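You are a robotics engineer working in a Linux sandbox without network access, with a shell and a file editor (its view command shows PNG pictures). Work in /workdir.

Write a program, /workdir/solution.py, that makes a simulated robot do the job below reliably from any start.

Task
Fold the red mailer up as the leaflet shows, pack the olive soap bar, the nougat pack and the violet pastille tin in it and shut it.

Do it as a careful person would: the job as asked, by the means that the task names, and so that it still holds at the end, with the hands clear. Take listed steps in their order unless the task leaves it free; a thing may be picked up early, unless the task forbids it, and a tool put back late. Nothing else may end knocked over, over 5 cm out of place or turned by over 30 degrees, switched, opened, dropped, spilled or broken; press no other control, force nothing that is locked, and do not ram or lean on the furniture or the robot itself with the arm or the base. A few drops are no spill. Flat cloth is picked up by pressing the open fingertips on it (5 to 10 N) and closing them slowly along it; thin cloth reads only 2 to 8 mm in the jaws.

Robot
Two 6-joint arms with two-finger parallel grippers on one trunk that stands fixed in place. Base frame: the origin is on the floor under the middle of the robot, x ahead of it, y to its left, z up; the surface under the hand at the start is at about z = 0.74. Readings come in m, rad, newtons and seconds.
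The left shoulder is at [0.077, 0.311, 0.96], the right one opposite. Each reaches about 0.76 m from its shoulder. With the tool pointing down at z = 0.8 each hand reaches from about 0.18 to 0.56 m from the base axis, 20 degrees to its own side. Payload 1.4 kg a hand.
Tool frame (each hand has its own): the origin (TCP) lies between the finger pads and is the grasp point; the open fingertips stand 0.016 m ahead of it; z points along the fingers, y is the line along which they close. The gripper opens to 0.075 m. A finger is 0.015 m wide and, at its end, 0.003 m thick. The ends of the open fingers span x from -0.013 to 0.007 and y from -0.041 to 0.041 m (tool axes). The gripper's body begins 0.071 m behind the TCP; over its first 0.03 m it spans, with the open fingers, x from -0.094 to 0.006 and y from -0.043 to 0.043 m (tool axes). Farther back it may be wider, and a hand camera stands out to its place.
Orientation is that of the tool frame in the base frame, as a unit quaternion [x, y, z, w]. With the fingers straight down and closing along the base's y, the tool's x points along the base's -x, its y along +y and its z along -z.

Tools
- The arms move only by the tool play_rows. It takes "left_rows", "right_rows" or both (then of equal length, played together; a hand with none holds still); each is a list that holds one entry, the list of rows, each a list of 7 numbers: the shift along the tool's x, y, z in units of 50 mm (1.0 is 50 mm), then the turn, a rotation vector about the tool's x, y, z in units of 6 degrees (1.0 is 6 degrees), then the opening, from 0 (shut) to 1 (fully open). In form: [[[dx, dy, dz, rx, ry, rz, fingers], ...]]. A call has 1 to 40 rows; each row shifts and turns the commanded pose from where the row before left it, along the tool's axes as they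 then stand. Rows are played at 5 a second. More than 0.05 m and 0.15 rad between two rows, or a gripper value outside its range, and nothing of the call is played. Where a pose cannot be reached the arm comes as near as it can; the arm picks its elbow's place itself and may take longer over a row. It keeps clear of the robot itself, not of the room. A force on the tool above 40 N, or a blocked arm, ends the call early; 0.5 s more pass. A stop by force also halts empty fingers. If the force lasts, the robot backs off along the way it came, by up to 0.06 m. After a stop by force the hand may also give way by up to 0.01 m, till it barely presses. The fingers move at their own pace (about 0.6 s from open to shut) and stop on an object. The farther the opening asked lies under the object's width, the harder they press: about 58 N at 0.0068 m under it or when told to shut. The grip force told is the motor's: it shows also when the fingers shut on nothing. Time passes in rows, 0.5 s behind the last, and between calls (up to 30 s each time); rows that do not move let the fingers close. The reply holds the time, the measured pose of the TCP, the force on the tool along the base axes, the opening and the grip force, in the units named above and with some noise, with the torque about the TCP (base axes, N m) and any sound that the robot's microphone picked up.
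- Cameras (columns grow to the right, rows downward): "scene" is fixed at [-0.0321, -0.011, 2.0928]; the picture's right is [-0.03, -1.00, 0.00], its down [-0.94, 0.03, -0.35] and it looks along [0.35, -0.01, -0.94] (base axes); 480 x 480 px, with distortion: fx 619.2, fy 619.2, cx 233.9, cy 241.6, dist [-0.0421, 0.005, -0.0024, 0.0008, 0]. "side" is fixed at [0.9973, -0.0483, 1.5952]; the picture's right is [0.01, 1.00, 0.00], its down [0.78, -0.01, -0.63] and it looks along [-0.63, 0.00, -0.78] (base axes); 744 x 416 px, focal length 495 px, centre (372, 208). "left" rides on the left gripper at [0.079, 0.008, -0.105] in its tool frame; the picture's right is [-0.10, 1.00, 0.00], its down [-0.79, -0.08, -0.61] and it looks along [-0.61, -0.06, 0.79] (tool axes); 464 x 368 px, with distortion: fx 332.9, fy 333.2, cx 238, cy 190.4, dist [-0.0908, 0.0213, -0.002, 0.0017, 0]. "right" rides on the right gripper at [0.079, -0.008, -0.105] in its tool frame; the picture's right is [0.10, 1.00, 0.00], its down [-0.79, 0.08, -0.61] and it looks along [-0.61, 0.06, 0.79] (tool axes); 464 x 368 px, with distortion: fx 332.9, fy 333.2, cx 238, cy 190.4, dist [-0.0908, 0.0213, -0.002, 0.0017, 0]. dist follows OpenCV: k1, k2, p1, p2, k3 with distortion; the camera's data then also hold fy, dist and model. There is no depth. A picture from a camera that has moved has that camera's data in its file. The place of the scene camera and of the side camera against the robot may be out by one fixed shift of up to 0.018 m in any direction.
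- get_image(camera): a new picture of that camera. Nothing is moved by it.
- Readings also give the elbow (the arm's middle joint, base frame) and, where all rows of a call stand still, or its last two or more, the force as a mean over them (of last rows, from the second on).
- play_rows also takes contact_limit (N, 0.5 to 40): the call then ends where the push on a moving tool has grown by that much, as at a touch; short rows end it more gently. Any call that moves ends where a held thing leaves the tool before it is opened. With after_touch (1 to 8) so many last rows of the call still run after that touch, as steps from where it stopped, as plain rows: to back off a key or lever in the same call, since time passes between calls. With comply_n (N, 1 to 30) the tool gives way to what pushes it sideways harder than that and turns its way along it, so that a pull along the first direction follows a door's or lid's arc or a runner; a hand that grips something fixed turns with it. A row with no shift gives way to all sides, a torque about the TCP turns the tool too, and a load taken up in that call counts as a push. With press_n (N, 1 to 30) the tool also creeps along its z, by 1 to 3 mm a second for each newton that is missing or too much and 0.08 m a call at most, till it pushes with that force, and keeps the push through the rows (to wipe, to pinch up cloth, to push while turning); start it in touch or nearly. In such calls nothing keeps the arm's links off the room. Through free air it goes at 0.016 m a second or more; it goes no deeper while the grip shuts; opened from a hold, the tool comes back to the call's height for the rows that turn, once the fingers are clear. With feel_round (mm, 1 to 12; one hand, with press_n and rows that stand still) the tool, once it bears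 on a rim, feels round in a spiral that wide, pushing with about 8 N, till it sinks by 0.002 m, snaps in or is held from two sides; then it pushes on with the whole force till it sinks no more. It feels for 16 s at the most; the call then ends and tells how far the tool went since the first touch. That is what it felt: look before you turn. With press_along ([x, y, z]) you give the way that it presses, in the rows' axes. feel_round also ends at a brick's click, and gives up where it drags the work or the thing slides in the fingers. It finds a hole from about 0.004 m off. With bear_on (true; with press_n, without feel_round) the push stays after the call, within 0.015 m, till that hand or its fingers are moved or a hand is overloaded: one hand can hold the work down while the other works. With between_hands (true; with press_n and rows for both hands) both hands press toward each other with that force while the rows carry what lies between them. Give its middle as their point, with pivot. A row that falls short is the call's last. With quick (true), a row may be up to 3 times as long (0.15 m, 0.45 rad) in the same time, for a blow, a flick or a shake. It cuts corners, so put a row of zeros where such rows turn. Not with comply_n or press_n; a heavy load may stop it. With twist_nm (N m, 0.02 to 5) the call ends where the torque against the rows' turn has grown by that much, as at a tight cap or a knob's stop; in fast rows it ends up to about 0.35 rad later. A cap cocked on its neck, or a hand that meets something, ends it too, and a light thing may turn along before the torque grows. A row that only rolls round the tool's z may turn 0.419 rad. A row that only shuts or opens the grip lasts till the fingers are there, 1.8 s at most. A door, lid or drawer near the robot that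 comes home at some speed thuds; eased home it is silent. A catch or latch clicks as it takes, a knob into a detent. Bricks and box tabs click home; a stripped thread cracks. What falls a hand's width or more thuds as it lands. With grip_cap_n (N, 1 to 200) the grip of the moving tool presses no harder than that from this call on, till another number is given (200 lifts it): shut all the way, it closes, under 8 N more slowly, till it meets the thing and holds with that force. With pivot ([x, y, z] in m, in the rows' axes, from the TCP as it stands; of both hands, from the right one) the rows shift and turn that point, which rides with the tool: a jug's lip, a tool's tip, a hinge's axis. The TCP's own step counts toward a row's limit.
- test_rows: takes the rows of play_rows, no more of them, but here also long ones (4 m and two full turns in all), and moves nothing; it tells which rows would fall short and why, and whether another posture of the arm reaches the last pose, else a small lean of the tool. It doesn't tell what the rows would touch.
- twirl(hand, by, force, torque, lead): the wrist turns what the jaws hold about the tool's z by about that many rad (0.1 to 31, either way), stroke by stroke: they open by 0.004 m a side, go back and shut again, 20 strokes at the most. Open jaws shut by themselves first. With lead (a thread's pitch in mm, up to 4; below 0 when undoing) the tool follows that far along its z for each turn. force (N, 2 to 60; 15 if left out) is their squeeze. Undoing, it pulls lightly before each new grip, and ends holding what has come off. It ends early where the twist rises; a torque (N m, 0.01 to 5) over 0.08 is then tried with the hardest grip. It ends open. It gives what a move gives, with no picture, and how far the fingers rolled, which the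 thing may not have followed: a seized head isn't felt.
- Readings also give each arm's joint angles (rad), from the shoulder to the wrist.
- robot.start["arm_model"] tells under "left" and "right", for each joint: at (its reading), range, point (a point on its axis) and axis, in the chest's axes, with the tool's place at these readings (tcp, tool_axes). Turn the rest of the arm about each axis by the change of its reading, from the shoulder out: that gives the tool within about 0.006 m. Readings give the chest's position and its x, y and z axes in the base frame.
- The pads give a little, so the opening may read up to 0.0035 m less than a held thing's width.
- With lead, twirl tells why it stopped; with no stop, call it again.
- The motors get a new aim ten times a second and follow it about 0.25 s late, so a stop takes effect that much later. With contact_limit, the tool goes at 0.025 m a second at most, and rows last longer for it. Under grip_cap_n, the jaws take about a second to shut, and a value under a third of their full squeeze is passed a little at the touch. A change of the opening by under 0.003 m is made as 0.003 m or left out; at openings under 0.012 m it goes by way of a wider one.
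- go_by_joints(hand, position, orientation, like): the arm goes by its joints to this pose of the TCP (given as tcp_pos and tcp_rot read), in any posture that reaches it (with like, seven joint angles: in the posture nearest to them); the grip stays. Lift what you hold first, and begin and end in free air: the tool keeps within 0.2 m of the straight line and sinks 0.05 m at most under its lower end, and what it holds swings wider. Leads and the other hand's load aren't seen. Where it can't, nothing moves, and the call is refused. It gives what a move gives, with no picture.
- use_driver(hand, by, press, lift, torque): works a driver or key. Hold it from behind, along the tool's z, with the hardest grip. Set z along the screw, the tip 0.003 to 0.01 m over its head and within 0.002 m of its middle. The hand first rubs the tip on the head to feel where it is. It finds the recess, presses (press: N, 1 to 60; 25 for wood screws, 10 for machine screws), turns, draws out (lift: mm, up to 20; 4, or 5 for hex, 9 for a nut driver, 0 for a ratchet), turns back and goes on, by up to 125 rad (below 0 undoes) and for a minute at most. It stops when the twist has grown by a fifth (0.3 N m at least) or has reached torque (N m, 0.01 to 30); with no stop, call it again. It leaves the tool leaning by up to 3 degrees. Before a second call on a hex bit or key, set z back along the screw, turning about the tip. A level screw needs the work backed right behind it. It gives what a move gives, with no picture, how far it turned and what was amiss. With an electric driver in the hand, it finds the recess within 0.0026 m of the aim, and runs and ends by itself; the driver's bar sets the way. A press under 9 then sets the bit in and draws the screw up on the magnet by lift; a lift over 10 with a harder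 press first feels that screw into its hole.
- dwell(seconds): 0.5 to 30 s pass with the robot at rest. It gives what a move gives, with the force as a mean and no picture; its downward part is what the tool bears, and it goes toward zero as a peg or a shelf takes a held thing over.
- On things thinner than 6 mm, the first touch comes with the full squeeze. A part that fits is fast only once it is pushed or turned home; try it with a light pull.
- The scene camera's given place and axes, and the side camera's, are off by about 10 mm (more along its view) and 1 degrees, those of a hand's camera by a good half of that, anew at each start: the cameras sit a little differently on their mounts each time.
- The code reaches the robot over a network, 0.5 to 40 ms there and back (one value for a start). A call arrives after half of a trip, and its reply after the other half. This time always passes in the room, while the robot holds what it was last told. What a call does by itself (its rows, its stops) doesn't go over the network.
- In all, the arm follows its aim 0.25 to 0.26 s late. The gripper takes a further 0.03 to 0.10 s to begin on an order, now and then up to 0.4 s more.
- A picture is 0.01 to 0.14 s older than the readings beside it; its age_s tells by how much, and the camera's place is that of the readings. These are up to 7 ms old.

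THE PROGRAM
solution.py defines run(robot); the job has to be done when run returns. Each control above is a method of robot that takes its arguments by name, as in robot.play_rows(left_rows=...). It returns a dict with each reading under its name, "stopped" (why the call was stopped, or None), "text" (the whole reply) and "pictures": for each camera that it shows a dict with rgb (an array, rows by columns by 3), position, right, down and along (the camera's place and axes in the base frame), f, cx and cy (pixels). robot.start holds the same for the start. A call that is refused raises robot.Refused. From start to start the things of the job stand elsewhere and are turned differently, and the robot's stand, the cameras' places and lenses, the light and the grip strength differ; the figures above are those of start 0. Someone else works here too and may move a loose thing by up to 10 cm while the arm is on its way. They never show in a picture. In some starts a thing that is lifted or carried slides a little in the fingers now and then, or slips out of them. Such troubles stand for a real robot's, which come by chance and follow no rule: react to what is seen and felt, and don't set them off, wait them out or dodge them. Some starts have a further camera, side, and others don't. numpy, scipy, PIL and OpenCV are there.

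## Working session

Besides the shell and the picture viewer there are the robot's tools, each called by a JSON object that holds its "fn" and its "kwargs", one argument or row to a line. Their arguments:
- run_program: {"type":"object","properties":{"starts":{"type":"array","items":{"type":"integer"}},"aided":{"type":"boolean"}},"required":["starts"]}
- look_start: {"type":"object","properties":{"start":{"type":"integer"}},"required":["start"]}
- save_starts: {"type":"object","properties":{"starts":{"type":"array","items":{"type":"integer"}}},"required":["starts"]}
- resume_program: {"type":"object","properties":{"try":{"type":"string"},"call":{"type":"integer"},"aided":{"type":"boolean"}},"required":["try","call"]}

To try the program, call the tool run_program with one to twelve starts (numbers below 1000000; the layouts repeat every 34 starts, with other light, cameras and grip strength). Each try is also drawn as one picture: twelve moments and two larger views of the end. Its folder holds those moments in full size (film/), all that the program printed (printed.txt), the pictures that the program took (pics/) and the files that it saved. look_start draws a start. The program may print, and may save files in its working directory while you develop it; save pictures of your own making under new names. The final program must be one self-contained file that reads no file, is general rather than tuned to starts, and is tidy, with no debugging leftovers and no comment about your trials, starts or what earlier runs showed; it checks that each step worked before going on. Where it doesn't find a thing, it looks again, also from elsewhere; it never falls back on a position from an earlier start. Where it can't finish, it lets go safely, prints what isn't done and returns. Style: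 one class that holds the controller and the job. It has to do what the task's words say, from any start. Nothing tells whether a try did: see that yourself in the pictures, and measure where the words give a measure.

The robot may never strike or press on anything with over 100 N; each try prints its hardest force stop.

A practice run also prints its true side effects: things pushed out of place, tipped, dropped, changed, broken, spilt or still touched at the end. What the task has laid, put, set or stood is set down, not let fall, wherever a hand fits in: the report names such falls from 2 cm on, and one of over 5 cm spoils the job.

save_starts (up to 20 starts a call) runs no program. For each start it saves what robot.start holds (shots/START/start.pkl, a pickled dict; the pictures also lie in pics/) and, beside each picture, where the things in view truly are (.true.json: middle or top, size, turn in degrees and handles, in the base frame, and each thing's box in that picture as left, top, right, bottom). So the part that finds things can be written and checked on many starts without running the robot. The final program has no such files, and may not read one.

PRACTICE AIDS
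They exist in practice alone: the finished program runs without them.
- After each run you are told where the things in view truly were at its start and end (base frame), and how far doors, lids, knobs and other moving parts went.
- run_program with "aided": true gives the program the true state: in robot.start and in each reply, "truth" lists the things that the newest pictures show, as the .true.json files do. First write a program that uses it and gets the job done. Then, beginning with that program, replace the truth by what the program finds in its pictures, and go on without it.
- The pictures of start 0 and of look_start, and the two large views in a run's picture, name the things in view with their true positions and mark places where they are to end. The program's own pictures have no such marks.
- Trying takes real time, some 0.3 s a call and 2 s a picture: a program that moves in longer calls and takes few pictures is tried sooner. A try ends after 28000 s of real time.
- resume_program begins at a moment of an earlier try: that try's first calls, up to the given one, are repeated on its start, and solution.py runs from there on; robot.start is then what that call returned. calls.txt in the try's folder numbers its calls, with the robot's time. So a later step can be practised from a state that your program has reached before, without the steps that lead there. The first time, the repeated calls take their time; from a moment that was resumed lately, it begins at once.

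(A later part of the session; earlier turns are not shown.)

```bash
cd /workdir; ls; wc -l src/*.py dev/*.py
```

```text
__pycache__
dev
pics
runs
shots
solution.py
src
start0
tmp
  111 src/00_head.py
  209 src/10_arm.py
   21 src/15_hand.py
  183 src/20_see.py
  135 src/30_cal.py
  176 src/40_fold.py
   76 dev/base.py
   11 dev/e1.py
   22 dev/e2.py
   14 dev/e3.py
   30 dev/e4.py
   63 dev/fake.py
   68 dev/harness.py
   39 dev/kin.py
   12 dev/mk.py
   18 dev/mont.py
    7 dev/x1.py
   33 dev/x10.py
   28 dev/x11.py
    6 dev/x12.py
   24 dev/x13.py
   20 dev/x14.py
   15 dev/x2.py
   20 dev/x3.py
   27 dev/x4.py
   31 dev/x5.py
   27 dev/x6.py
   13 dev/x7.py
   18 dev/x8.py
   32 dev/x9.py
 1489 total
```

```bash
cd /workdir; cat src/00_head.py src/10_arm.py src/15_hand.py
```

```text
"""Folds the red mailer as its leaflet shows, packs the three goods into it and shuts it.

Places on the mailer are given in its own frame: a runs from the middle of the floor toward the lid, b to the left,
z up from the table. Angles are in degrees unless they are joint angles.
"""
import itertools
import re

import cv2
import numpy as np
from scipy.ndimage import map_coordinates
from scipy.optimize import least_squares
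from scipy.spatial.transform import Rotation

TABLE = 0.74
CARD = 0.003
SIDE = {'left': 1.0, 'right': -1.0}
OTHER = {'left': 'right', 'right': 'left'}

# The arm: joint ranges, link masses (kg), the motors' stiffness (N m per rad), and how far each joint gives under load
# unseen by its motor (rad per N m).
JOINT_LOW = np.array([-2.583, -1.536, 0.035, -1.536, 0.035, -2.059])
JOINT_HIGH = np.array([3.019, 2.059, 3.054, 1.536, 3.107, 2.059])
LINK_MASS = np.array([1.2, 1.0, 0.4, 0.8])
JOINT_STIFFNESS = np.array([55.0, 78.0, 54.0, 14.0, 11.5, 11.5])
JOINT_GIVE = np.radians([0.0, 0.06, 0.1, 0.35, 0.0, 0.0])
TOOL_DOWN = np.diag([-1.0, 1.0, -1.0])
TIP = np.array([0.001, 0.0, 0.016])
WRIST_TO_TIP = np.array([0.044, 0.0, 0.1663]) + TIP
JAW = 0.075
FREE = np.zeros(3)
UP = np.array([0.0, 0.0, 1.0])


def turn(axis, degrees):
    """Rotation matrix about an axis, given as 'x', 'y', 'z' or a unit vector."""
    axis = np.eye(3)['xyz'.index(axis)] if isinstance(axis, str) else np.asarray(axis, float)
    return cv2.Rodrigues(axis * np.radians(degrees))[0]


def spin(vector):
    """Rotation matrix of a rotation vector."""
    return cv2.Rodrigues(np.asarray(vector, float))[0]


def spin_of(matrix):
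    """Rotation vector of a rotation matrix."""
    return Rotation.from_matrix(matrix).as_rotvec()


def wrap(degrees, period=360.0):
    return (degrees + period / 2) % period - period / 2


def cutting_pattern():
    """Each panel's parent, the way (a, b) it points from its crease, the crease's place and its outline, in metres."""
    def whole(half):
        return half + [(a, -b) for a, b in reversed(half) if b]

    notch = [(-106.6, 0), (-108.3, 6), (-112.6, 9.6), (-117.2, 10.5)]
    panels = {
        'floor': (None, (-1, 0), -54, whole([(-54, 93.3), (54, 93.3)])),
        'front': ('floor', (-1, 0), 54, whole(notch + [(-117.2, 90), (-54, 90)])),
        'back': ('floor', (1, 0), 54, whole([(54, 90), (117, 90)])),
        'lid': ('back', (1, 0), 117, whole([(117, 82), (221.6, 82)])),
        'flap': ('lid', (1, 0), 221.6,
                 whole([(221.6, 77.7), (259, 77.7), (270, 74.2), (277.3, 65.6), (279.5, 56.4)])),
    }
    ear = [(56.8, 90), (56.8, 136), (61, 140.1), (99.3, 140.1), (113.6, 114.8), (115.2, 90)]
    halves = {
        'front ear': ('front', 90, [(-a, b) for a, b in ear]),
        'back ear': ('back', 90, ear),
        'outer': ('floor', 93.3, [(-55.8, 93.3), (-55.8, 157.5), (55.8, 157.5), (55.8, 93.3)]),
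        'top': ('{} outer', 156.3, [(-51.8, 156.3), (-51.6, 163), (51.6, 163), (51.8, 156.3)]),
        'inner': ('{} top', 163, [(-51.6, 163), (-48.5, 223.8), (48.5, 223.8), (51.6, 163)]),
        'wing': ('lid', 82, [(118.3, 82), (119.7, 90), (124.8, 101), (134, 113.2), (148, 125.8), (164.2, 136.3),
                             (197, 136.3), (216, 82)]),
    }
    for (side, sign), (name, (parent, crease, outline)) in itertools.product(SIDE.items(), halves.items()):
        panels[f'{side} {name}'] = (parent.format(side), (0, sign), crease, [(a, sign * b) for a, b in outline])
    return {name: (parent, np.array([*way, 0.0]), crease / 1000, np.array([(a, b, 0.0) for a, b in outline]) / 1000)
            for name, (parent, way, crease, outline) in panels.items()}


PANELS = cutting_pattern()


class Unfinished(Exception):
    """A step of the job could not be made to work."""


class MailerJob:
    def __init__(self, robot):
        self.robot = robot
        self.reading = robot.start
        self.offset = {hand: np.zeros(6) for hand in SIDE}
        self.base = {hand: (np.zeros(3), np.eye(3)) for hand in SIDE}
        self.sent = {hand: self.read_pose(hand) for hand in SIDE}
        self.trim = {hand: np.zeros(3) for hand in SIDE}
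        self.goal = {hand: (*self.pose(hand), self.width(hand) / JAW, FREE) for hand in SIDE}
        self.sounds = []
        self.mount = {}
        for name, picture in robot.start['pictures'].items():
            place, axes = self.stated_pose(picture)
            tip, tool = self.read_pose(name) if name in SIDE else (np.zeros(3), np.eye(3))
            self.mount[name] = (tool.T @ (place - tip), tool.T @ axes)
        self.fixed = [name for name in self.mount if name not in SIDE]
        self.box = np.zeros(3)
        self.fold = dict.fromkeys(PANELS, 0.0)
        self.rim = self.rim_points()

    # ------------------------------------------------------------------ the arms' geometry

    @staticmethod
    def forward(hand, joints):
        """Fingertip, tool axes and the places of shoulder, elbow and both wrist joints at these joint angles."""
        s = SIDE[hand]
        axes = spin([0, 0, -s * joints[0]])
        shoulder = np.array([0.06, 0.3 * s, 0.96]) + axes @ [0.02, 0, 0]
        axes = axes @ spin([0, joints[1], 0])
        elbow = shoulder + axes @ [0, 0, 0.264]
        axes = axes @ spin([0, joints[2] - np.pi / 2, 0])
        knuckle = elbow + axes @ [0.245, 0, 0.06]
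        axes = axes @ spin([0, joints[3] - np.pi / 2, 0])
        wrist = knuckle + axes @ [0, 0, -0.074]
        axes = axes @ spin([s * (joints[4] - np.pi / 2), 0, 0]) @ spin([0, 0, s * joints[5]]) @ TOOL_DOWN
        return wrist + axes @ WRIST_TO_TIP, axes, np.array([shoulder, elbow, knuckle, wrist])

    @staticmethod
    def inverse(hand, tip, axes):
        """Joint angles for a pose, and what is left of the arm's stretch (m; below zero: out of reach)."""
        s = SIDE[hand]
        wrist = tip - axes @ WRIST_TO_TIP - [0.06, 0.3 * s, 0.96]
        swing = np.arctan2(wrist[1], wrist[0])
        rest = spin([0, 0, -swing]) @ axes @ TOOL_DOWN
        pitch = np.arctan2(rest[0, 2], rest[2, 2])
        lean = -np.arcsin(np.clip(rest[1, 2], -1, 1))
        roll = np.arctan2(rest[1, 0], rest[1, 1])
        out = np.hypot(wrist[0], wrist[1]) - 0.02 + 0.074 * np.sin(pitch)
        up = wrist[2] + 0.074 * np.cos(pitch)
        upper, lower, span = 0.264, np.hypot(0.245, 0.06), np.hypot(out, up)
        bend = np.arccos(np.clip((span ** 2 - upper ** 2 - lower ** 2) / (2 * upper * lower), -1, 1))
        lift = np.arctan2(out, up) - np.arctan2(lower * np.sin(bend), upper + lower * np.cos(bend))
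        elbow = bend + np.arctan2(0.06, 0.245)
        joints = np.array([-s * swing, lift, elbow, pitch + np.pi - lift - elbow, np.pi / 2 + s * lean, s * roll])
        return joints, upper + lower - span

    def sag(self, hand, joints):
        """How far the links hang beyond their motors under their own weight."""
        _, axes, chain = self.forward(hand, joints)
        centres = np.vstack([(chain[:-1] + chain[1:]) / 2, chain[3] + axes @ [0.01, 0, 0.06]])
        outward = spin([0, 0, -SIDE[hand] * joints[0]])[:, 0]
        torque = [9.81 * LINK_MASS[i:] @ ((centres[i:] - chain[i]) @ outward) for i in range(3)]
        return JOINT_GIVE * [0, *torque, 0, 0]

    def read_joints(self, hand):
        return np.delete(self.reading[f'{hand}_joint angles'], 2)

    def read_pose(self, hand):
        """The fingertip's pose as the motors tell it."""
        return self.forward(hand, self.read_joints(hand))[:2]

    def true_pose(self, hand, joints):
        """The fingertip's true pose at these angles of the motors."""
        tip, axes, _ = self.forward(hand, joints + self.offset[hand] + self.sag(hand, joints))
        shift, tilt = self.base[hand]
        return shift + tilt @ tip, tilt @ axes

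    def pose(self, hand):
        return self.true_pose(hand, self.read_joints(hand))

    def motor_joints(self, hand, tip, axes):
        """The motors' angles that bring the fingertip truly to a pose, and the least room (rad) to any limit."""
        shift, tilt = self.base[hand]
        joints, stretch = self.inverse(hand, tilt.T @ (tip - shift), tilt.T @ axes)
        joints = joints - self.offset[hand] - self.sag(hand, joints)
        elbow_room = joints[2] - np.arctan2(0.06, 0.245) - 0.2 if stretch > 0 else -0.2 + 10 * stretch
        return joints, min((joints - JOINT_LOW).min(), (JOINT_HIGH - joints).min(), elbow_room)

    # ------------------------------------------------------------------ moving

    def take(self, reply):
        if 'left_tcp_pos' in reply:
            self.reading = reply
        self.sounds += re.findall(r'(?im)^.*(?:click|thud).*$', reply['text'])
        return reply

    def force(self, hand):
        return np.array(self.reading[f'{hand}_ft_force'])

    def width(self, hand):
        return self.reading[f'{hand}_grip_width']

    def wait(self, seconds):
        self.take(self.robot.dwell(seconds=seconds))

    def command(self, hand, tip, axes, force):
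        """The pose to ask of the soft motors so that the fingertip truly comes to this one and pushes with a force."""
        joints = self.motor_joints(hand, tip + self.trim[hand], axes)[0]
        if np.any(force):
            tip = self.forward(hand, joints)[0]
            torque = np.array([(self.forward(hand, joints + 1e-5 * unit)[0] - tip) @ force for unit in np.eye(6)]) / 1e-5
            joints = joints + torque * (1 / JOINT_STIFFNESS + JOINT_GIVE)
        return self.forward(hand, joints)[:2]

    def play(self, paths, **options):
        """Plays a list of poses (tip, axes, opening, force) for each hand, one a row. False if it ended early."""
        began = {hand: self.goal[hand][0] for hand in SIDE}
        rows, sent = {hand: [] for hand in paths}, {hand: [] for hand in paths}
        for index in range(max(map(len, paths.values()))):
            steps = {}
            for hand, path in paths.items():
                self.goal[hand] = tip, axes, _, force = (*path[min(index, len(path) - 1)], FREE)[:4]
                (was_tip, was_axes), (tip, axes) = self.sent[hand], self.command(hand, tip, axes, force)
                steps[hand] = (was_axes, was_tip - was_axes @ TIP,
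                               was_axes.T @ (tip - axes @ TIP - was_tip + was_axes @ TIP), spin_of(was_axes.T @ axes))
                self.sent[hand] = (tip, axes)
            parts = 1 + int(max(max(np.linalg.norm(shift) / 0.048, np.linalg.norm(rotation) / 0.145)
                                for _, _, shift, rotation in steps.values()))
            for (hand, (axes, centre, shift, rotation)), part in itertools.product(steps.items(), range(parts)):
                rows[hand].append([*(spin(-rotation * part / parts) @ shift / parts / 0.05).tolist(),
                                   *(np.degrees(rotation) / parts / 6).tolist(), float(np.clip(self.goal[hand][2], 0, 1))])
                turned = axes @ spin(rotation * (part + 1) / parts)
                sent[hand].append((centre + axes @ shift * (part + 1) / parts + turned @ TIP, turned))
        for first in range(0, len(rows[hand]), 40):
            reply = self.take(self.robot.play_rows(**{f'{hand}_rows': [rows[hand][first:first + 40]] for hand in rows},
                                                   **options))
            short = re.search(r'out of reach.*?row (\d+)', reply['text'])
            if reply['stopped']:
                self.sent = {hand: self.read_pose(hand) for hand in SIDE}
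            elif short:
                self.sent.update({hand: sent[hand][first + int(short[1]) - 1] for hand in rows})
            else:
                continue
            # A hand that was only holding takes up its push again; one that was on its way stays where it is.
            for hand in SIDE:
                if np.linalg.norm(self.goal[hand][0] - began[hand]) > 0.001 or not self.goal[hand][3].any():
                    self.goal[hand] = (*self.pose(hand), self.goal[hand][2], FREE)
                elif len(paths) > 1 or hand not in paths:
                    self.play({hand: [self.goal[hand]]})
            return False
        return True

    def line(self, hand, way, step=0.02, swing=6.0):
        """Poses along straight lines through the way's poses; None, or a part left out, keeps what was."""
        tip, axes, opening, force = self.goal[hand]
        path = []
        for pose in way:
            to_tip, to_axes, to_opening, to_force = (
                old if new is None else new for old, new in itertools.zip_longest((tip, axes, opening, force), pose))
            rotation = spin_of(axes.T @ to_axes)
            count = int(np.ceil(max(np.linalg.norm(to_tip - tip) / step, np.linalg.norm(to_force - force) / 4,
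                                    np.degrees(np.linalg.norm(rotation)) / swing, 1) - 1e-6))
            path += [(tip + (to_tip - tip) * t, axes @ spin(rotation * t), opening + (to_opening - opening) * t,
                      force + (to_force - force) * t) for t in np.arange(1, count + 1) / count]
            tip, axes, opening, force = np.array(to_tip, float), to_axes, to_opening, np.array(to_force, float)
        return path

    def move(self, hand, *way, step=0.02, **options):
        return self.play({hand: self.line(hand, way, step)}, **options)

    def shift(self, hand, by, step=0.02):
        """Eases off any force and moves the hand straight."""
        return self.move(hand, (None, None, None, FREE), (self.goal[hand][0] + by,), step=step)

    def grip(self, hand, opening, **options):
        tip, axes, _, force = self.goal[hand]
        return self.play({hand: [(tip, axes, opening, force)] * 2}, **options)

    def sweep(self, hand, start, end):
        """Poses between two, evenly in the joints, so that no joint passes its limit on the way."""
        first, last = (self.motor_joints(hand, *pose[:2])[0] for pose in (start, end))
        poses = [self.true_pose(hand, first + (last - first) * t) for t in np.linspace(0, 1, 21)]
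        pace = max(max(np.linalg.norm(b[0] - a[0]) / 0.04, np.linalg.norm(spin_of(a[1].T @ b[1])) / 0.13)
                   for a, b in zip(poses, poses[1:]))
        return [(*self.true_pose(hand, first + (last - first) * t), start[2] + (end[2] - start[2]) * t)
                for t in np.linspace(0, 1, int(20 * pace) + 2)[1:]]

    def settle(self, hand, within=0.0012):
        """In free air: trims the command till the hand has truly come to its goal."""
        for _ in range(4):
            miss = self.goal[hand][0] - self.pose(hand)[0]
            if np.linalg.norm(miss) < within:
                return True
            if np.linalg.norm(miss) > 0.014:
                self.sent[hand], self.trim[hand] = self.read_pose(hand), FREE
            else:
                self.trim[hand] = np.clip(self.trim[hand] + miss, -0.012, 0.012)
            self.play({hand: [self.goal[hand]]})
        return np.linalg.norm(self.goal[hand][0] - self.pose(hand)[0]) < 0.005

    def catch_up(self, hand, way, most=8.0):
        """Under load: pushes harder along a way till the hand is at its goal. Gives what it still lags by."""
        for _ in range(3):
            lag, force = (self.goal[hand][0] - self.pose(hand)[0]) @ way, self.goal[hand][3]
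            if abs(lag) < 0.003 or (force @ way) * np.sign(lag) >= most:
                break
            self.move(hand, (None, None, None, force + way * np.clip(180 * lag, -3, 3)))
        return (self.goal[hand][0] - self.pose(hand)[0]) @ way

    def park(self, *hands):
        self.play({hand: self.sweep(hand, self.goal[hand],
                                    (np.array([0.25, 0.44 * SIDE[hand], 0.97]), TOOL_DOWN, 1.0))
                   for hand in hands})

    def travel(self, hand, pose, height=0.13, approach=0.03):
        """Up to a clear height, across on the hand's own side, and down to a pose."""
        tip, axes, opening, _ = self.goal[hand]
        raised = (np.array([tip[0], tip[1], max(tip[2], TABLE + height)]), axes, opening, FREE)
        over = np.array([pose[0][0], pose[0][1], max(pose[0][2], TABLE + height)])
        aside = over + [0, SIDE[hand] * min(0.1, np.linalg.norm(over - raised[0]) / 2), 0]
        beside = (aside if self.motor_joints(hand, aside, pose[1])[1] > 0.1 else over, *pose[1:3], FREE)
        path = self.line(hand, [(None, None, None, FREE), raised], approach) + self.sweep(hand, raised, beside)
        self.goal[hand] = beside
        return self.play({hand: path + self.line(hand, [(over,), pose], approach)})

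    def aim(self, yaw=0.0, pitch=0.0, roll=0.0):
        """Tool axes as lean gives them, in the mailer's frame."""
        return self.lean(yaw + self.box[2], pitch, roll)

    # ------------------------------------------------------------------ the hand's shape

    @staticmethod
    def finger_points(opening):
        """Points on both fingers, in tool axes from between the tips."""
        back = np.arange(0, 0.0661, 0.003)
        wide = np.interp(back, [0, 0.03, 0.048, 0.06, 0.066], [0.015, 0.036, 0.055, 0.075, 0.098])
        thick = np.interp(back, [0, 0.025, 0.05, 0.066], [0.0025, 0.007, 0.014, 0.021])
        return np.array([(0.005 - w * i, side * (opening * JAW / 2 + t * j), -s)
                         for s, w, t in zip(back, wide, thick) for i in np.linspace(0, 1, 5) for j in (0, 1)
                         for side in (-1, 1)])

    @staticmethod
    def body_points():
        """Points on the gripper's body, the wrist and the camera's arm, in tool axes from between the tips."""
        block = itertools.product(np.linspace(-0.095, 0.005, 7), np.linspace(-0.043, 0.043, 6), (-0.075, -0.1, -0.117))
        ring = [(np.cos(t), np.sin(t)) for t in np.arange(8) * np.pi / 4]
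        wrist = [(-0.045 + 0.033 * c, 0.033 * s, -z) for c, s in ring for z in (0.135, 0.16, 0.185, 0.21)]
        arm = [(x, 0.02 * c, -0.135 + 0.02 * s) for c, s in ring for x in (0.0, 0.025, 0.05, 0.075, 0.1)]
        return np.array([*block, *wrist, *arm])
```

```bash
cd /workdir; cat src/40_fold.py; cat dev/harness.py; cat dev/x14.py
```

```text
    # ------------------------------------------------------------------ strokes

    def crease(self, panel, angle):
        """A panel's rotation and shift, as frames gives them, were it folded to this angle."""
        return self.frames(fold={**self.fold, panel: angle})[panel]

    @staticmethod
    def between(keys, steps):
        """Values from key to key, no step in any column larger than the one given for it."""
        keys = np.array(keys, float)
        values = [keys[0]] if len(keys) == 1 else []
        for key, following in zip(keys, keys[1:]):
            count = int(np.ceil((np.abs(following - key) / steps).max() - 1e-6))
            values += list(np.linspace(key, following, max(count, 1) + 1)[1:])
        return values

    def stroke(self, panel, edge, yaw, *keys, lift=0.0):
        """Poses in which the pad of the outer finger takes a panel round by a point (a, b) of its edge.

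        The tool's yaw is about the one given. Each key gives: the panel's angle, how far the fingertip's leading
        corner reaches past the edge, the push toward the crease, the jaws' opening, and the tool's skew against
        the edge, its pitch, and its roll toward the crease."""
        inward = -PANELS[panel][1]
        sense = inward @ turn('z', yaw)[:, 1]
        path = []
        for angle, bite, push, opening, skew, pitch, roll in self.between(keys, [4, 0.005, 3, 0.15, 7.5, 7.5, 7.5]):
            frame, origin = self.crease(panel, angle)
            axes = self.aim(yaw + sense * skew, pitch, sense * roll)
            corner = origin + frame @ [*edge, 0] + bite * self.aim(yaw, 0, sense * roll)[:, 2]
            across = axes[:, 1] * np.sign(axes[:, 1] @ frame @ (inward + UP))
            path.append((corner + 0.01 * axes[:, 0] + opening * JAW / 2 * across, axes, opening,
                         frame @ (push * inward + lift * UP)))
        return path

    def touch(self, panel, fold, spot, axes, opening=0.0, finger=0):
        """The pose in which the fingers touch a panel from outside at a spot (a, b), with the creases as in fold.

        With open jaws, finger is the side (tool y) of the one that touches."""
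        fold = {**self.fold, **fold}
        family = [panel]
        for name, (parent, *_) in PANELS.items():
            if parent in family and abs(fold[name]) < 15:
                family.append(name)
        outlines = [PANELS[name][3][:, :2].astype('f') for name in family]
        frame, origin = self.frames(fold=fold)[panel]
        points = self.finger_points(0.0)
        points = points[points[:, 1] * finger >= 0] @ axes.T @ frame + [*spot, 0]
        depth = next((point[2] for point in points[np.argsort(-points[:, 2])] if any(
            cv2.pointPolygonTest(outline, point[:2].tolist(), True) > -0.001 for outline in outlines)), 0.0)
        return origin + frame @ [*spot, -depth - CARD / 2] - finger * opening * JAW / 2 * axes[:, 1], axes, opening

    def shove(self, panel, *keys):
        """Poses in which the shut fingers push a panel round from outside.

        Each key gives: the panel's angle, the spot (a, b) of the pattern that the tips are at, and the tool's yaw,
        pitch and roll."""
        return [self.touch(panel, {panel: angle}, (a, b), self.aim(*lean))
                for angle, a, b, *lean in self.between(keys, [4, 0.012, 0.012, 7, 7, 7])]

    def roll_over(self, side, *keys):
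        """Poses in which the inner finger takes a standing side wall's inner half over and down into the box.

        Each key gives: that half's angle from upright, the finger's distance from its crease, the jaws' opening,
        the tool's roll toward the box and the finger's push."""
        s = SIDE[side]
        path = []
        for angle, reach, opening, roll, push in self.between(keys, [6, 0.006, 0.12, 6, 2]):
            fold = {f'{side} outer': 91, f'{side} top': min(angle, 90), f'{side} inner': max(angle - 90, 0)}
            pose = self.touch(f'{side} inner', fold, (0.0, s * (0.163 + reach)), self.aim(0, 33, -s * roll), opening, -s)
            path.append((*pose, push * self.frames(fold={**self.fold, **fold})[f'{side} inner'][0][:, 2]))
        return path

    def pin(self, hand, a, b, axes, opening=0.0, force=16.0, height=0.13):
        """Presses the fingertips on the card."""
        self.travel(hand, (self.at(a, b, 0.015), axes, opening), height)
        self.settle(hand, 0.003)
        self.move(hand, (self.at(a, b, CARD),), (None, None, None, -force * UP), step=0.006)

    def get_under(self, hand, panel, edge, yaw, push=5.5):
        """Gets a finger under the edge of a flat panel while the other hand pins the blank.

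        The fingertip rocks on the table: one corner lifts the edge by friction, then the other turns in under it.
        Gives the last key of that stroke."""
        holder = OTHER[hand]
        way, crease = PANELS[panel][1:3]
        inward = turn('z', self.box[2]) @ -way
        per_mm = np.degrees(0.001 / (way[:2] @ edge - crease))
        keys = [(0, 0.0015, push, 0.55, 18, -12, 12), (8 * per_mm, 0, push, 0.55, 18, 14, 12),
                (8 * per_mm, 0, push, 0.55, -10, 20, 25), (20 * per_mm, 0, 3, 0.5, -4, 36, 36)]
        tip, axes, opening, _ = self.stroke(panel, edge, yaw, keys[0])[0]
        self.travel(hand, (tip + 0.008 * (UP - inward), axes, opening), height=0.06)
        self.settle(hand)
        self.move(hand, (tip - 0.008 * inward, None, None, -5 * UP), (tip, None, None, 2 * inward - 5 * UP), step=0.004)
        pressing = self.goal[holder][3][2] * UP
        self.play({hand: self.line(hand, [(None, None, None, push * inward - 4 * UP)]),
                   holder: self.line(holder, [(None, None, None, pressing - push / 3 * inward)])})
        if (tip - self.pose(hand)[0]) @ inward > 0.004:
            self.move(hand, (None, None, None, (push + 2) * inward - 3 * UP))
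        path = self.stroke(panel, edge, yaw, *keys)
        downs = np.interp(np.arange(len(path)), [-1, 3, 7, len(path) - 1], [4, 2, 1, 0])
        self.play({hand: [(*pose[:3], pose[3] - down * UP) for pose, down in zip(path, downs)]})
        return keys[-1]

    def carry(self, hand, panel, *keys):
        """Poses in which a hand that pinches a panel moves the mailer.

        Each key gives: the mailer's pose, the floor's tilt, the panel's angle and the push down on the table."""
        frame, origin = self.frames()[panel]
        tip, axes, opening, force = self.goal[hand]
        tip, axes = frame.T @ (tip - origin), frame.T @ axes
        start = (*self.box, self.fold['floor'], self.fold[panel], -force[2])
        path = []
        for *box, self.fold['floor'], self.fold[panel], press in self.between([start, *keys], [0.012, 0.012, 4, 4, 4, 2]):
            self.box = np.array(box)
            frame, origin = self.frames()[panel]
            path.append((origin + frame @ tip, frame @ axes, opening, -press * UP))
        return path

    def hold(self, hand, b, to=None, pitch=25.0, force=8.0):
        """Pinches the standing front wall from above, slides the mailer to a pose and presses it on the table."""
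        frame, origin = self.frames()['front']
        axes = turn('z', self.box[2]) @ turn('y', self.fold['front'] - 90) @ self.lean(-90 * SIDE[hand], pitch)
        tip = origin + frame @ [-0.092, b, 0]
        self.travel(hand, (tip + 0.04 * UP, axes, 0.4), height=0.12)
        self.settle(hand, 0.002)
        self.move(hand, (tip,), (None, None, 0.0), (None,))
        if self.width(hand) < 0.001:
            return False
        to = self.box if to is None else to
        self.play({hand: self.carry(hand, 'front', (*to, 0, 88, 1), (*to, 0, 88, force))})
        return True

    def let_go(self, hand, opening=0.4):
        self.move(hand, (None, None, None, FREE), (None, None, opening), (None,), (self.goal[hand][0] + 0.07 * UP,))

    def depth_in_blank(self, points):
        """How far inside the flat blank's outline points (a, b) lie."""
        cell, half = 0.002, 150
        shape = np.zeros((2 * half + 1,) * 2, 'u1')
        for _, _, _, outline in PANELS.values():
            cv2.fillPoly(shape, [np.round(outline[:, :2] / cell + half).astype('i')], 1)
        shape = cv2.morphologyEx(shape, cv2.MORPH_CLOSE, np.ones((3, 3), 'u1'))
        return self.sample(cv2.distanceTransform(shape, cv2.DIST_L2, 5), points / cell + half) * cell

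    def drag(self, *boxes):
        """Slides the flat blank through these poses, under the fingertips of both hands."""
        boxes = [self.box, *boxes]
        grid = np.array(list(itertools.product(np.arange(-0.1, 0.26, 0.01), np.arange(-0.21, 0.211, 0.01))))
        grid = grid[self.depth_in_blank(grid) > 0.018]
        tracks = np.array([box[:2] + grid @ turn('z', box[2])[:2, :2].T for box in boxes])
        middle = np.mean([box[:2] + turn('z', box[2])[:2, 0] * 0.05 for box in boxes], axis=0)
        spots, leans = {}, {}
        for hand, s in SIDE.items():
            wish = np.array([np.clip(middle[0], 0.36, 0.46), middle[1] + 0.12 * s])
            cost = np.linalg.norm(tracks - wish, axis=2).max(axis=0) + (tracks[..., 0].min(axis=0) < self.edge + 0.02)
            spots[hand] = np.array([*grid[cost.argmin()], CARD])
            leans[hand] = self.lean(-25 * s, 20, -8 * s)
            self.travel(hand, (self.at(*spots[hand]) + 0.012 * UP, leans[hand], 0.0), height=0.05)
            self.settle(hand, 0.003)
        self.play({hand: self.line(hand, [(self.at(*spots[hand]),), (None, None, None, -5 * UP)], 0.006)
                   for hand in SIDE})
        paths = {hand: [] for hand in SIDE}
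        for self.box in self.between(boxes, [0.01, 0.01, 3]):
            for hand, path in paths.items():
                way = self.at(*spots[hand]) - (path or [self.goal[hand]])[-1][0]
                path.append((self.at(*spots[hand]), leans[hand], 0.0, 3.5 * way / (np.linalg.norm(way) + 1e-6) - 5 * UP))
        self.play(paths)
        for _ in range(2):
            lags = {hand: (self.goal[hand][0] - self.pose(hand)[0]) * [1, 1, 0] for hand in SIDE}
            if not 0.006 < max(map(np.linalg.norm, lags.values())) < 0.04:
                break
            self.play({hand: self.line(hand, [(None, None, None, self.goal[hand][3] + 200 * lag)])
                       for hand, lag in lags.items()})
        self.play({hand: self.line(hand, [(None, None, None, FREE), (self.goal[hand][0] + 0.03 * UP,)])
                   for hand in SIDE})


# ======================= dev harness =======================
import pickle, time, os, traceback
def f3(a): return '['+' '.join('%.4g'%(round(float(x),4)) for x in np.ravel(a))+']'
ABBR={'front wall':'front','back wall':'back','tuck flap':'flap','lid':'lid'}
for _s in SIDE:
    for _a,_b in (('front ear','front ear'),('back ear','back ear'),('outer wall','outer'),('wall top','top'),('inner wall','inner'),('lid wing','wing')): ABBR[_s+' '+_a]=_s+' '+_b
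SHORT={n:(''.join(w[0] for w in n.split()).upper() if ' ' in n else n) for n in PANELS}
class Counting:
    def __init__(s,robot,job,n0): s.r=robot; s.n=n0; s.start=robot.start; s.job=job
    def __getattr__(s,k):
        f=getattr(s.r,k)
        if k=='Refused': return f
        def g(**kw):
            s.n+=1; return f(**kw)
        return g
class Dev(MailerJob):
    def __init__(self,robot,state=None):
        self.logf=open('log.txt','w'); self.T={}; self.fresh=set(); self.states={}; self.views=[]; self.recs=[]
        super().__init__(Counting(robot,self,0))
        if state:
            self.__dict__.update(state['d']); self.robot.n=state['n']; self.goal={h:(*g,FREE)[:4] for h,g in self.goal.items()}
        self.take(robot.start)
    def log(self,*a):
        self.logf.write('#%d '%self.robot.n+' '.join(f3(x) if isinstance(x,(np.ndarray,list)) else '%.4g'%x if isinstance(x,float) else str(x) for x in a)+'\n'); self.logf.flush()
    def take(self,r):
        k=len(self.sounds); super().take(r); self.fresh=set()
        for t in r.get('truth') or []:
            n=t['name'].replace('red mailer ',''); n=ABBR.get(n,n); self.T[n]=t; self.fresh.add(n)
        if 'left_tcp_pos' in r: self.recs.append((self.robot.n,{h:(self.inverse(h,*self.sent[h])[0],self.read_joints(h),self.force(h),np.array(r[h+'_torque'])) for h in SIDE}))
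        for s in self.sounds[k:]: self.log('   SOUND',s)
        if r.get('stopped') or 'out of reach' in r['text']:
            self.log('   STOP',(r.get('stopped') or '')[:110],re.findall(r'(\w+) hand out of reach.*?\((row.*?)\)',r['text']).__str__()); self.stops=getattr(self,'stops',0)+1
            if self.stops>getattr(self,'max_stops',1): raise Unfinished('dev: stopped')
        return r
    def command(self,hand,tip,axes,force):
        j,m=self.motor_joints(hand,tip,axes)
        if m<0 and self.robot.n!=getattr(self,'_un',0): self._un=self.robot.n; self.log('   UNREACH',hand,tip,m,j)
        return super().command(hand,tip,axes,FREE if hasattr(self,'dry') else force)
    def look(self,name):
        v=super().look(name); self.views.append(dict(n=self.robot.n,name=name,pic={k:v[k] for k in v if k not in('light','red_green','green_blue','red','wood')},box=self.box.copy(),fold=dict(self.fold),T=dict(self.T),fresh=set(self.fresh),poses={h:(self.read_joints(h),self.pose(h),self.width(h)) for h in SIDE})); return v
    def mark(self,tag):
        self.states[tag]=pickle.loads(pickle.dumps(dict(n=self.robot.n,d={k:v for k,v in self.__dict__.items() if k not in('robot','logf','states','views','recs','reading','rim')})))
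        pickle.dump(self.states,open('states.pkl','wb')); self.log('MARK',tag)
    def save(self): pickle.dump(self.views,open('views.pkl','wb')); pickle.dump(self.recs,open('recs.pkl','wb'))
    def local(self,p): return turn('z',-self.box[2])@(p-self.at(0,0,0))
    def st(self,tag,h):
        p,R=self.pose(h); self.log(tag,h[0],'at',np.round(self.local(p)*1000,1),'err',np.round(turn('z',-self.box[2])@(p-self.goal[h][0])*1000,1),'F',np.round(turn('z',-self.box[2])@self.force(h),0),'w',self.width(h)*1000)
    def true_box(self):
        m=self.T['red mailer']; return np.array([*m['centre'][:2],wrap(m['yaw']+90)])
    def ang(self,tag=''):
        if 'red mailer' not in self.T: return
        m=self.T['red mailer']
        self.log('  =',tag,'M',m['centre'],wrap(m['yaw']+90),'t%g'%m['tilt']+('' if 'red mailer' in self.fresh else '?'),' '.join(SHORT[k]+'=%.0f'%t['now']+('' if k in self.fresh else '?') for k,t in sorted(self.T.items()) if k in SHORT and abs(t['now'])>1.5 and not(tag=='' and abs(t['now']-self.__dict__.setdefault('shown',{}).get(k,999))<1.5) and self.__dict__.setdefault('shown',{}).update({k:t['now']}) is None))
def sync(J,folds=True):
    if hasattr(J,'dry'): return
    fresh=set()
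    for c in ('side','scene'): J.look(c); fresh|=J.fresh
    J.box=J.true_box(); J.fresh=fresh
    for k in J.fold:
        if folds and k in J.T and k!='floor': J.fold[k]=J.T[k]['now']
def run(robot):
    J=Dev(robot,STATE)
    try: experiment(J)
    except Unfinished as e: J.log('UNFINISHED',e)
    except Exception: J.log(traceback.format_exc()[-700:])
    J.save()
def see(J,tag,*cams):
    fresh=set()
    for c in cams or ('side','scene'): J.look(c); fresh|=J.fresh
    J.fresh=fresh; J.ang(tag)
def side(J,h):
    s=SIDE[h]; o=OTHER[h]; p=f'{h} outer'; E=(.008,s*.2238)
    k=J.get_under(h,p,E,0); J.st('under',h)
    k2=(25,.006,2,.45,0,35,40); k3=(50,.016,0,.45,0,34,38); k4=(92,.018,0,.45,0,33,15); k5=(50,.016,0,.45,0,33,40)
    J.play({h:J.stroke(p,E,0,k,k2,k3,k4,lift=1.5)}); J.fold[p]=90; J.wait(4)
    J.fold[p]=50; J.play({h:J.stroke(p,E,0,k4,k5,(50,-.02,0,.45,0,33,40))})
    K=[(35,0,s*.245,0,33,-s*50),(35,0,s*.2,0,33,-s*52),(60,0,s*.197,0,33,-s*42),(90,0,s*.197,0,33,-s*20)]
    J.move(h,J.shove(p,K[0])[0])
    J.play({h:J.shove(p,*K)}); J.fold[p]=90; J.st('up2',h); J.mark('up2')
    R=[(0,.034,0,20,2),(30,.034,.5,20,3.5),(60,.034,.76,18,3),(90,.034,.68,16,3),(120,.034,.56,14,3),(150,.034,.39,8,2),(172,.036,.24,0,0)]
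    for i in range(len(R)-1):
        J.play({h:J.roll_over(h,*R[i:i+2])}); J.fold.update({f'{h} top':min(R[i+1][0],90),f'{h} inner':max(R[i+1][0]-90,0)}); J.st('r%d'%R[i+1][0],h); see(J,'','side')
    J.move(h,(J.at(0,s*.090,.027),J.aim(0,33,0),.1),(None,None,0.),(None,)); J.st('shut',h); see(J,'shut'); J.wait(5); see(J,'5s')
    J.let_go(h,.5); see(J,'free'); J.park(h)
def experiment(J):
    sync(J); J.hold('left',.02,pitch=36,force=14); J.st('hold','left'); side(J,'right'); J.let_go('left'); J.park('left'); sync(J); J.ang('R'); J.mark('R')
```

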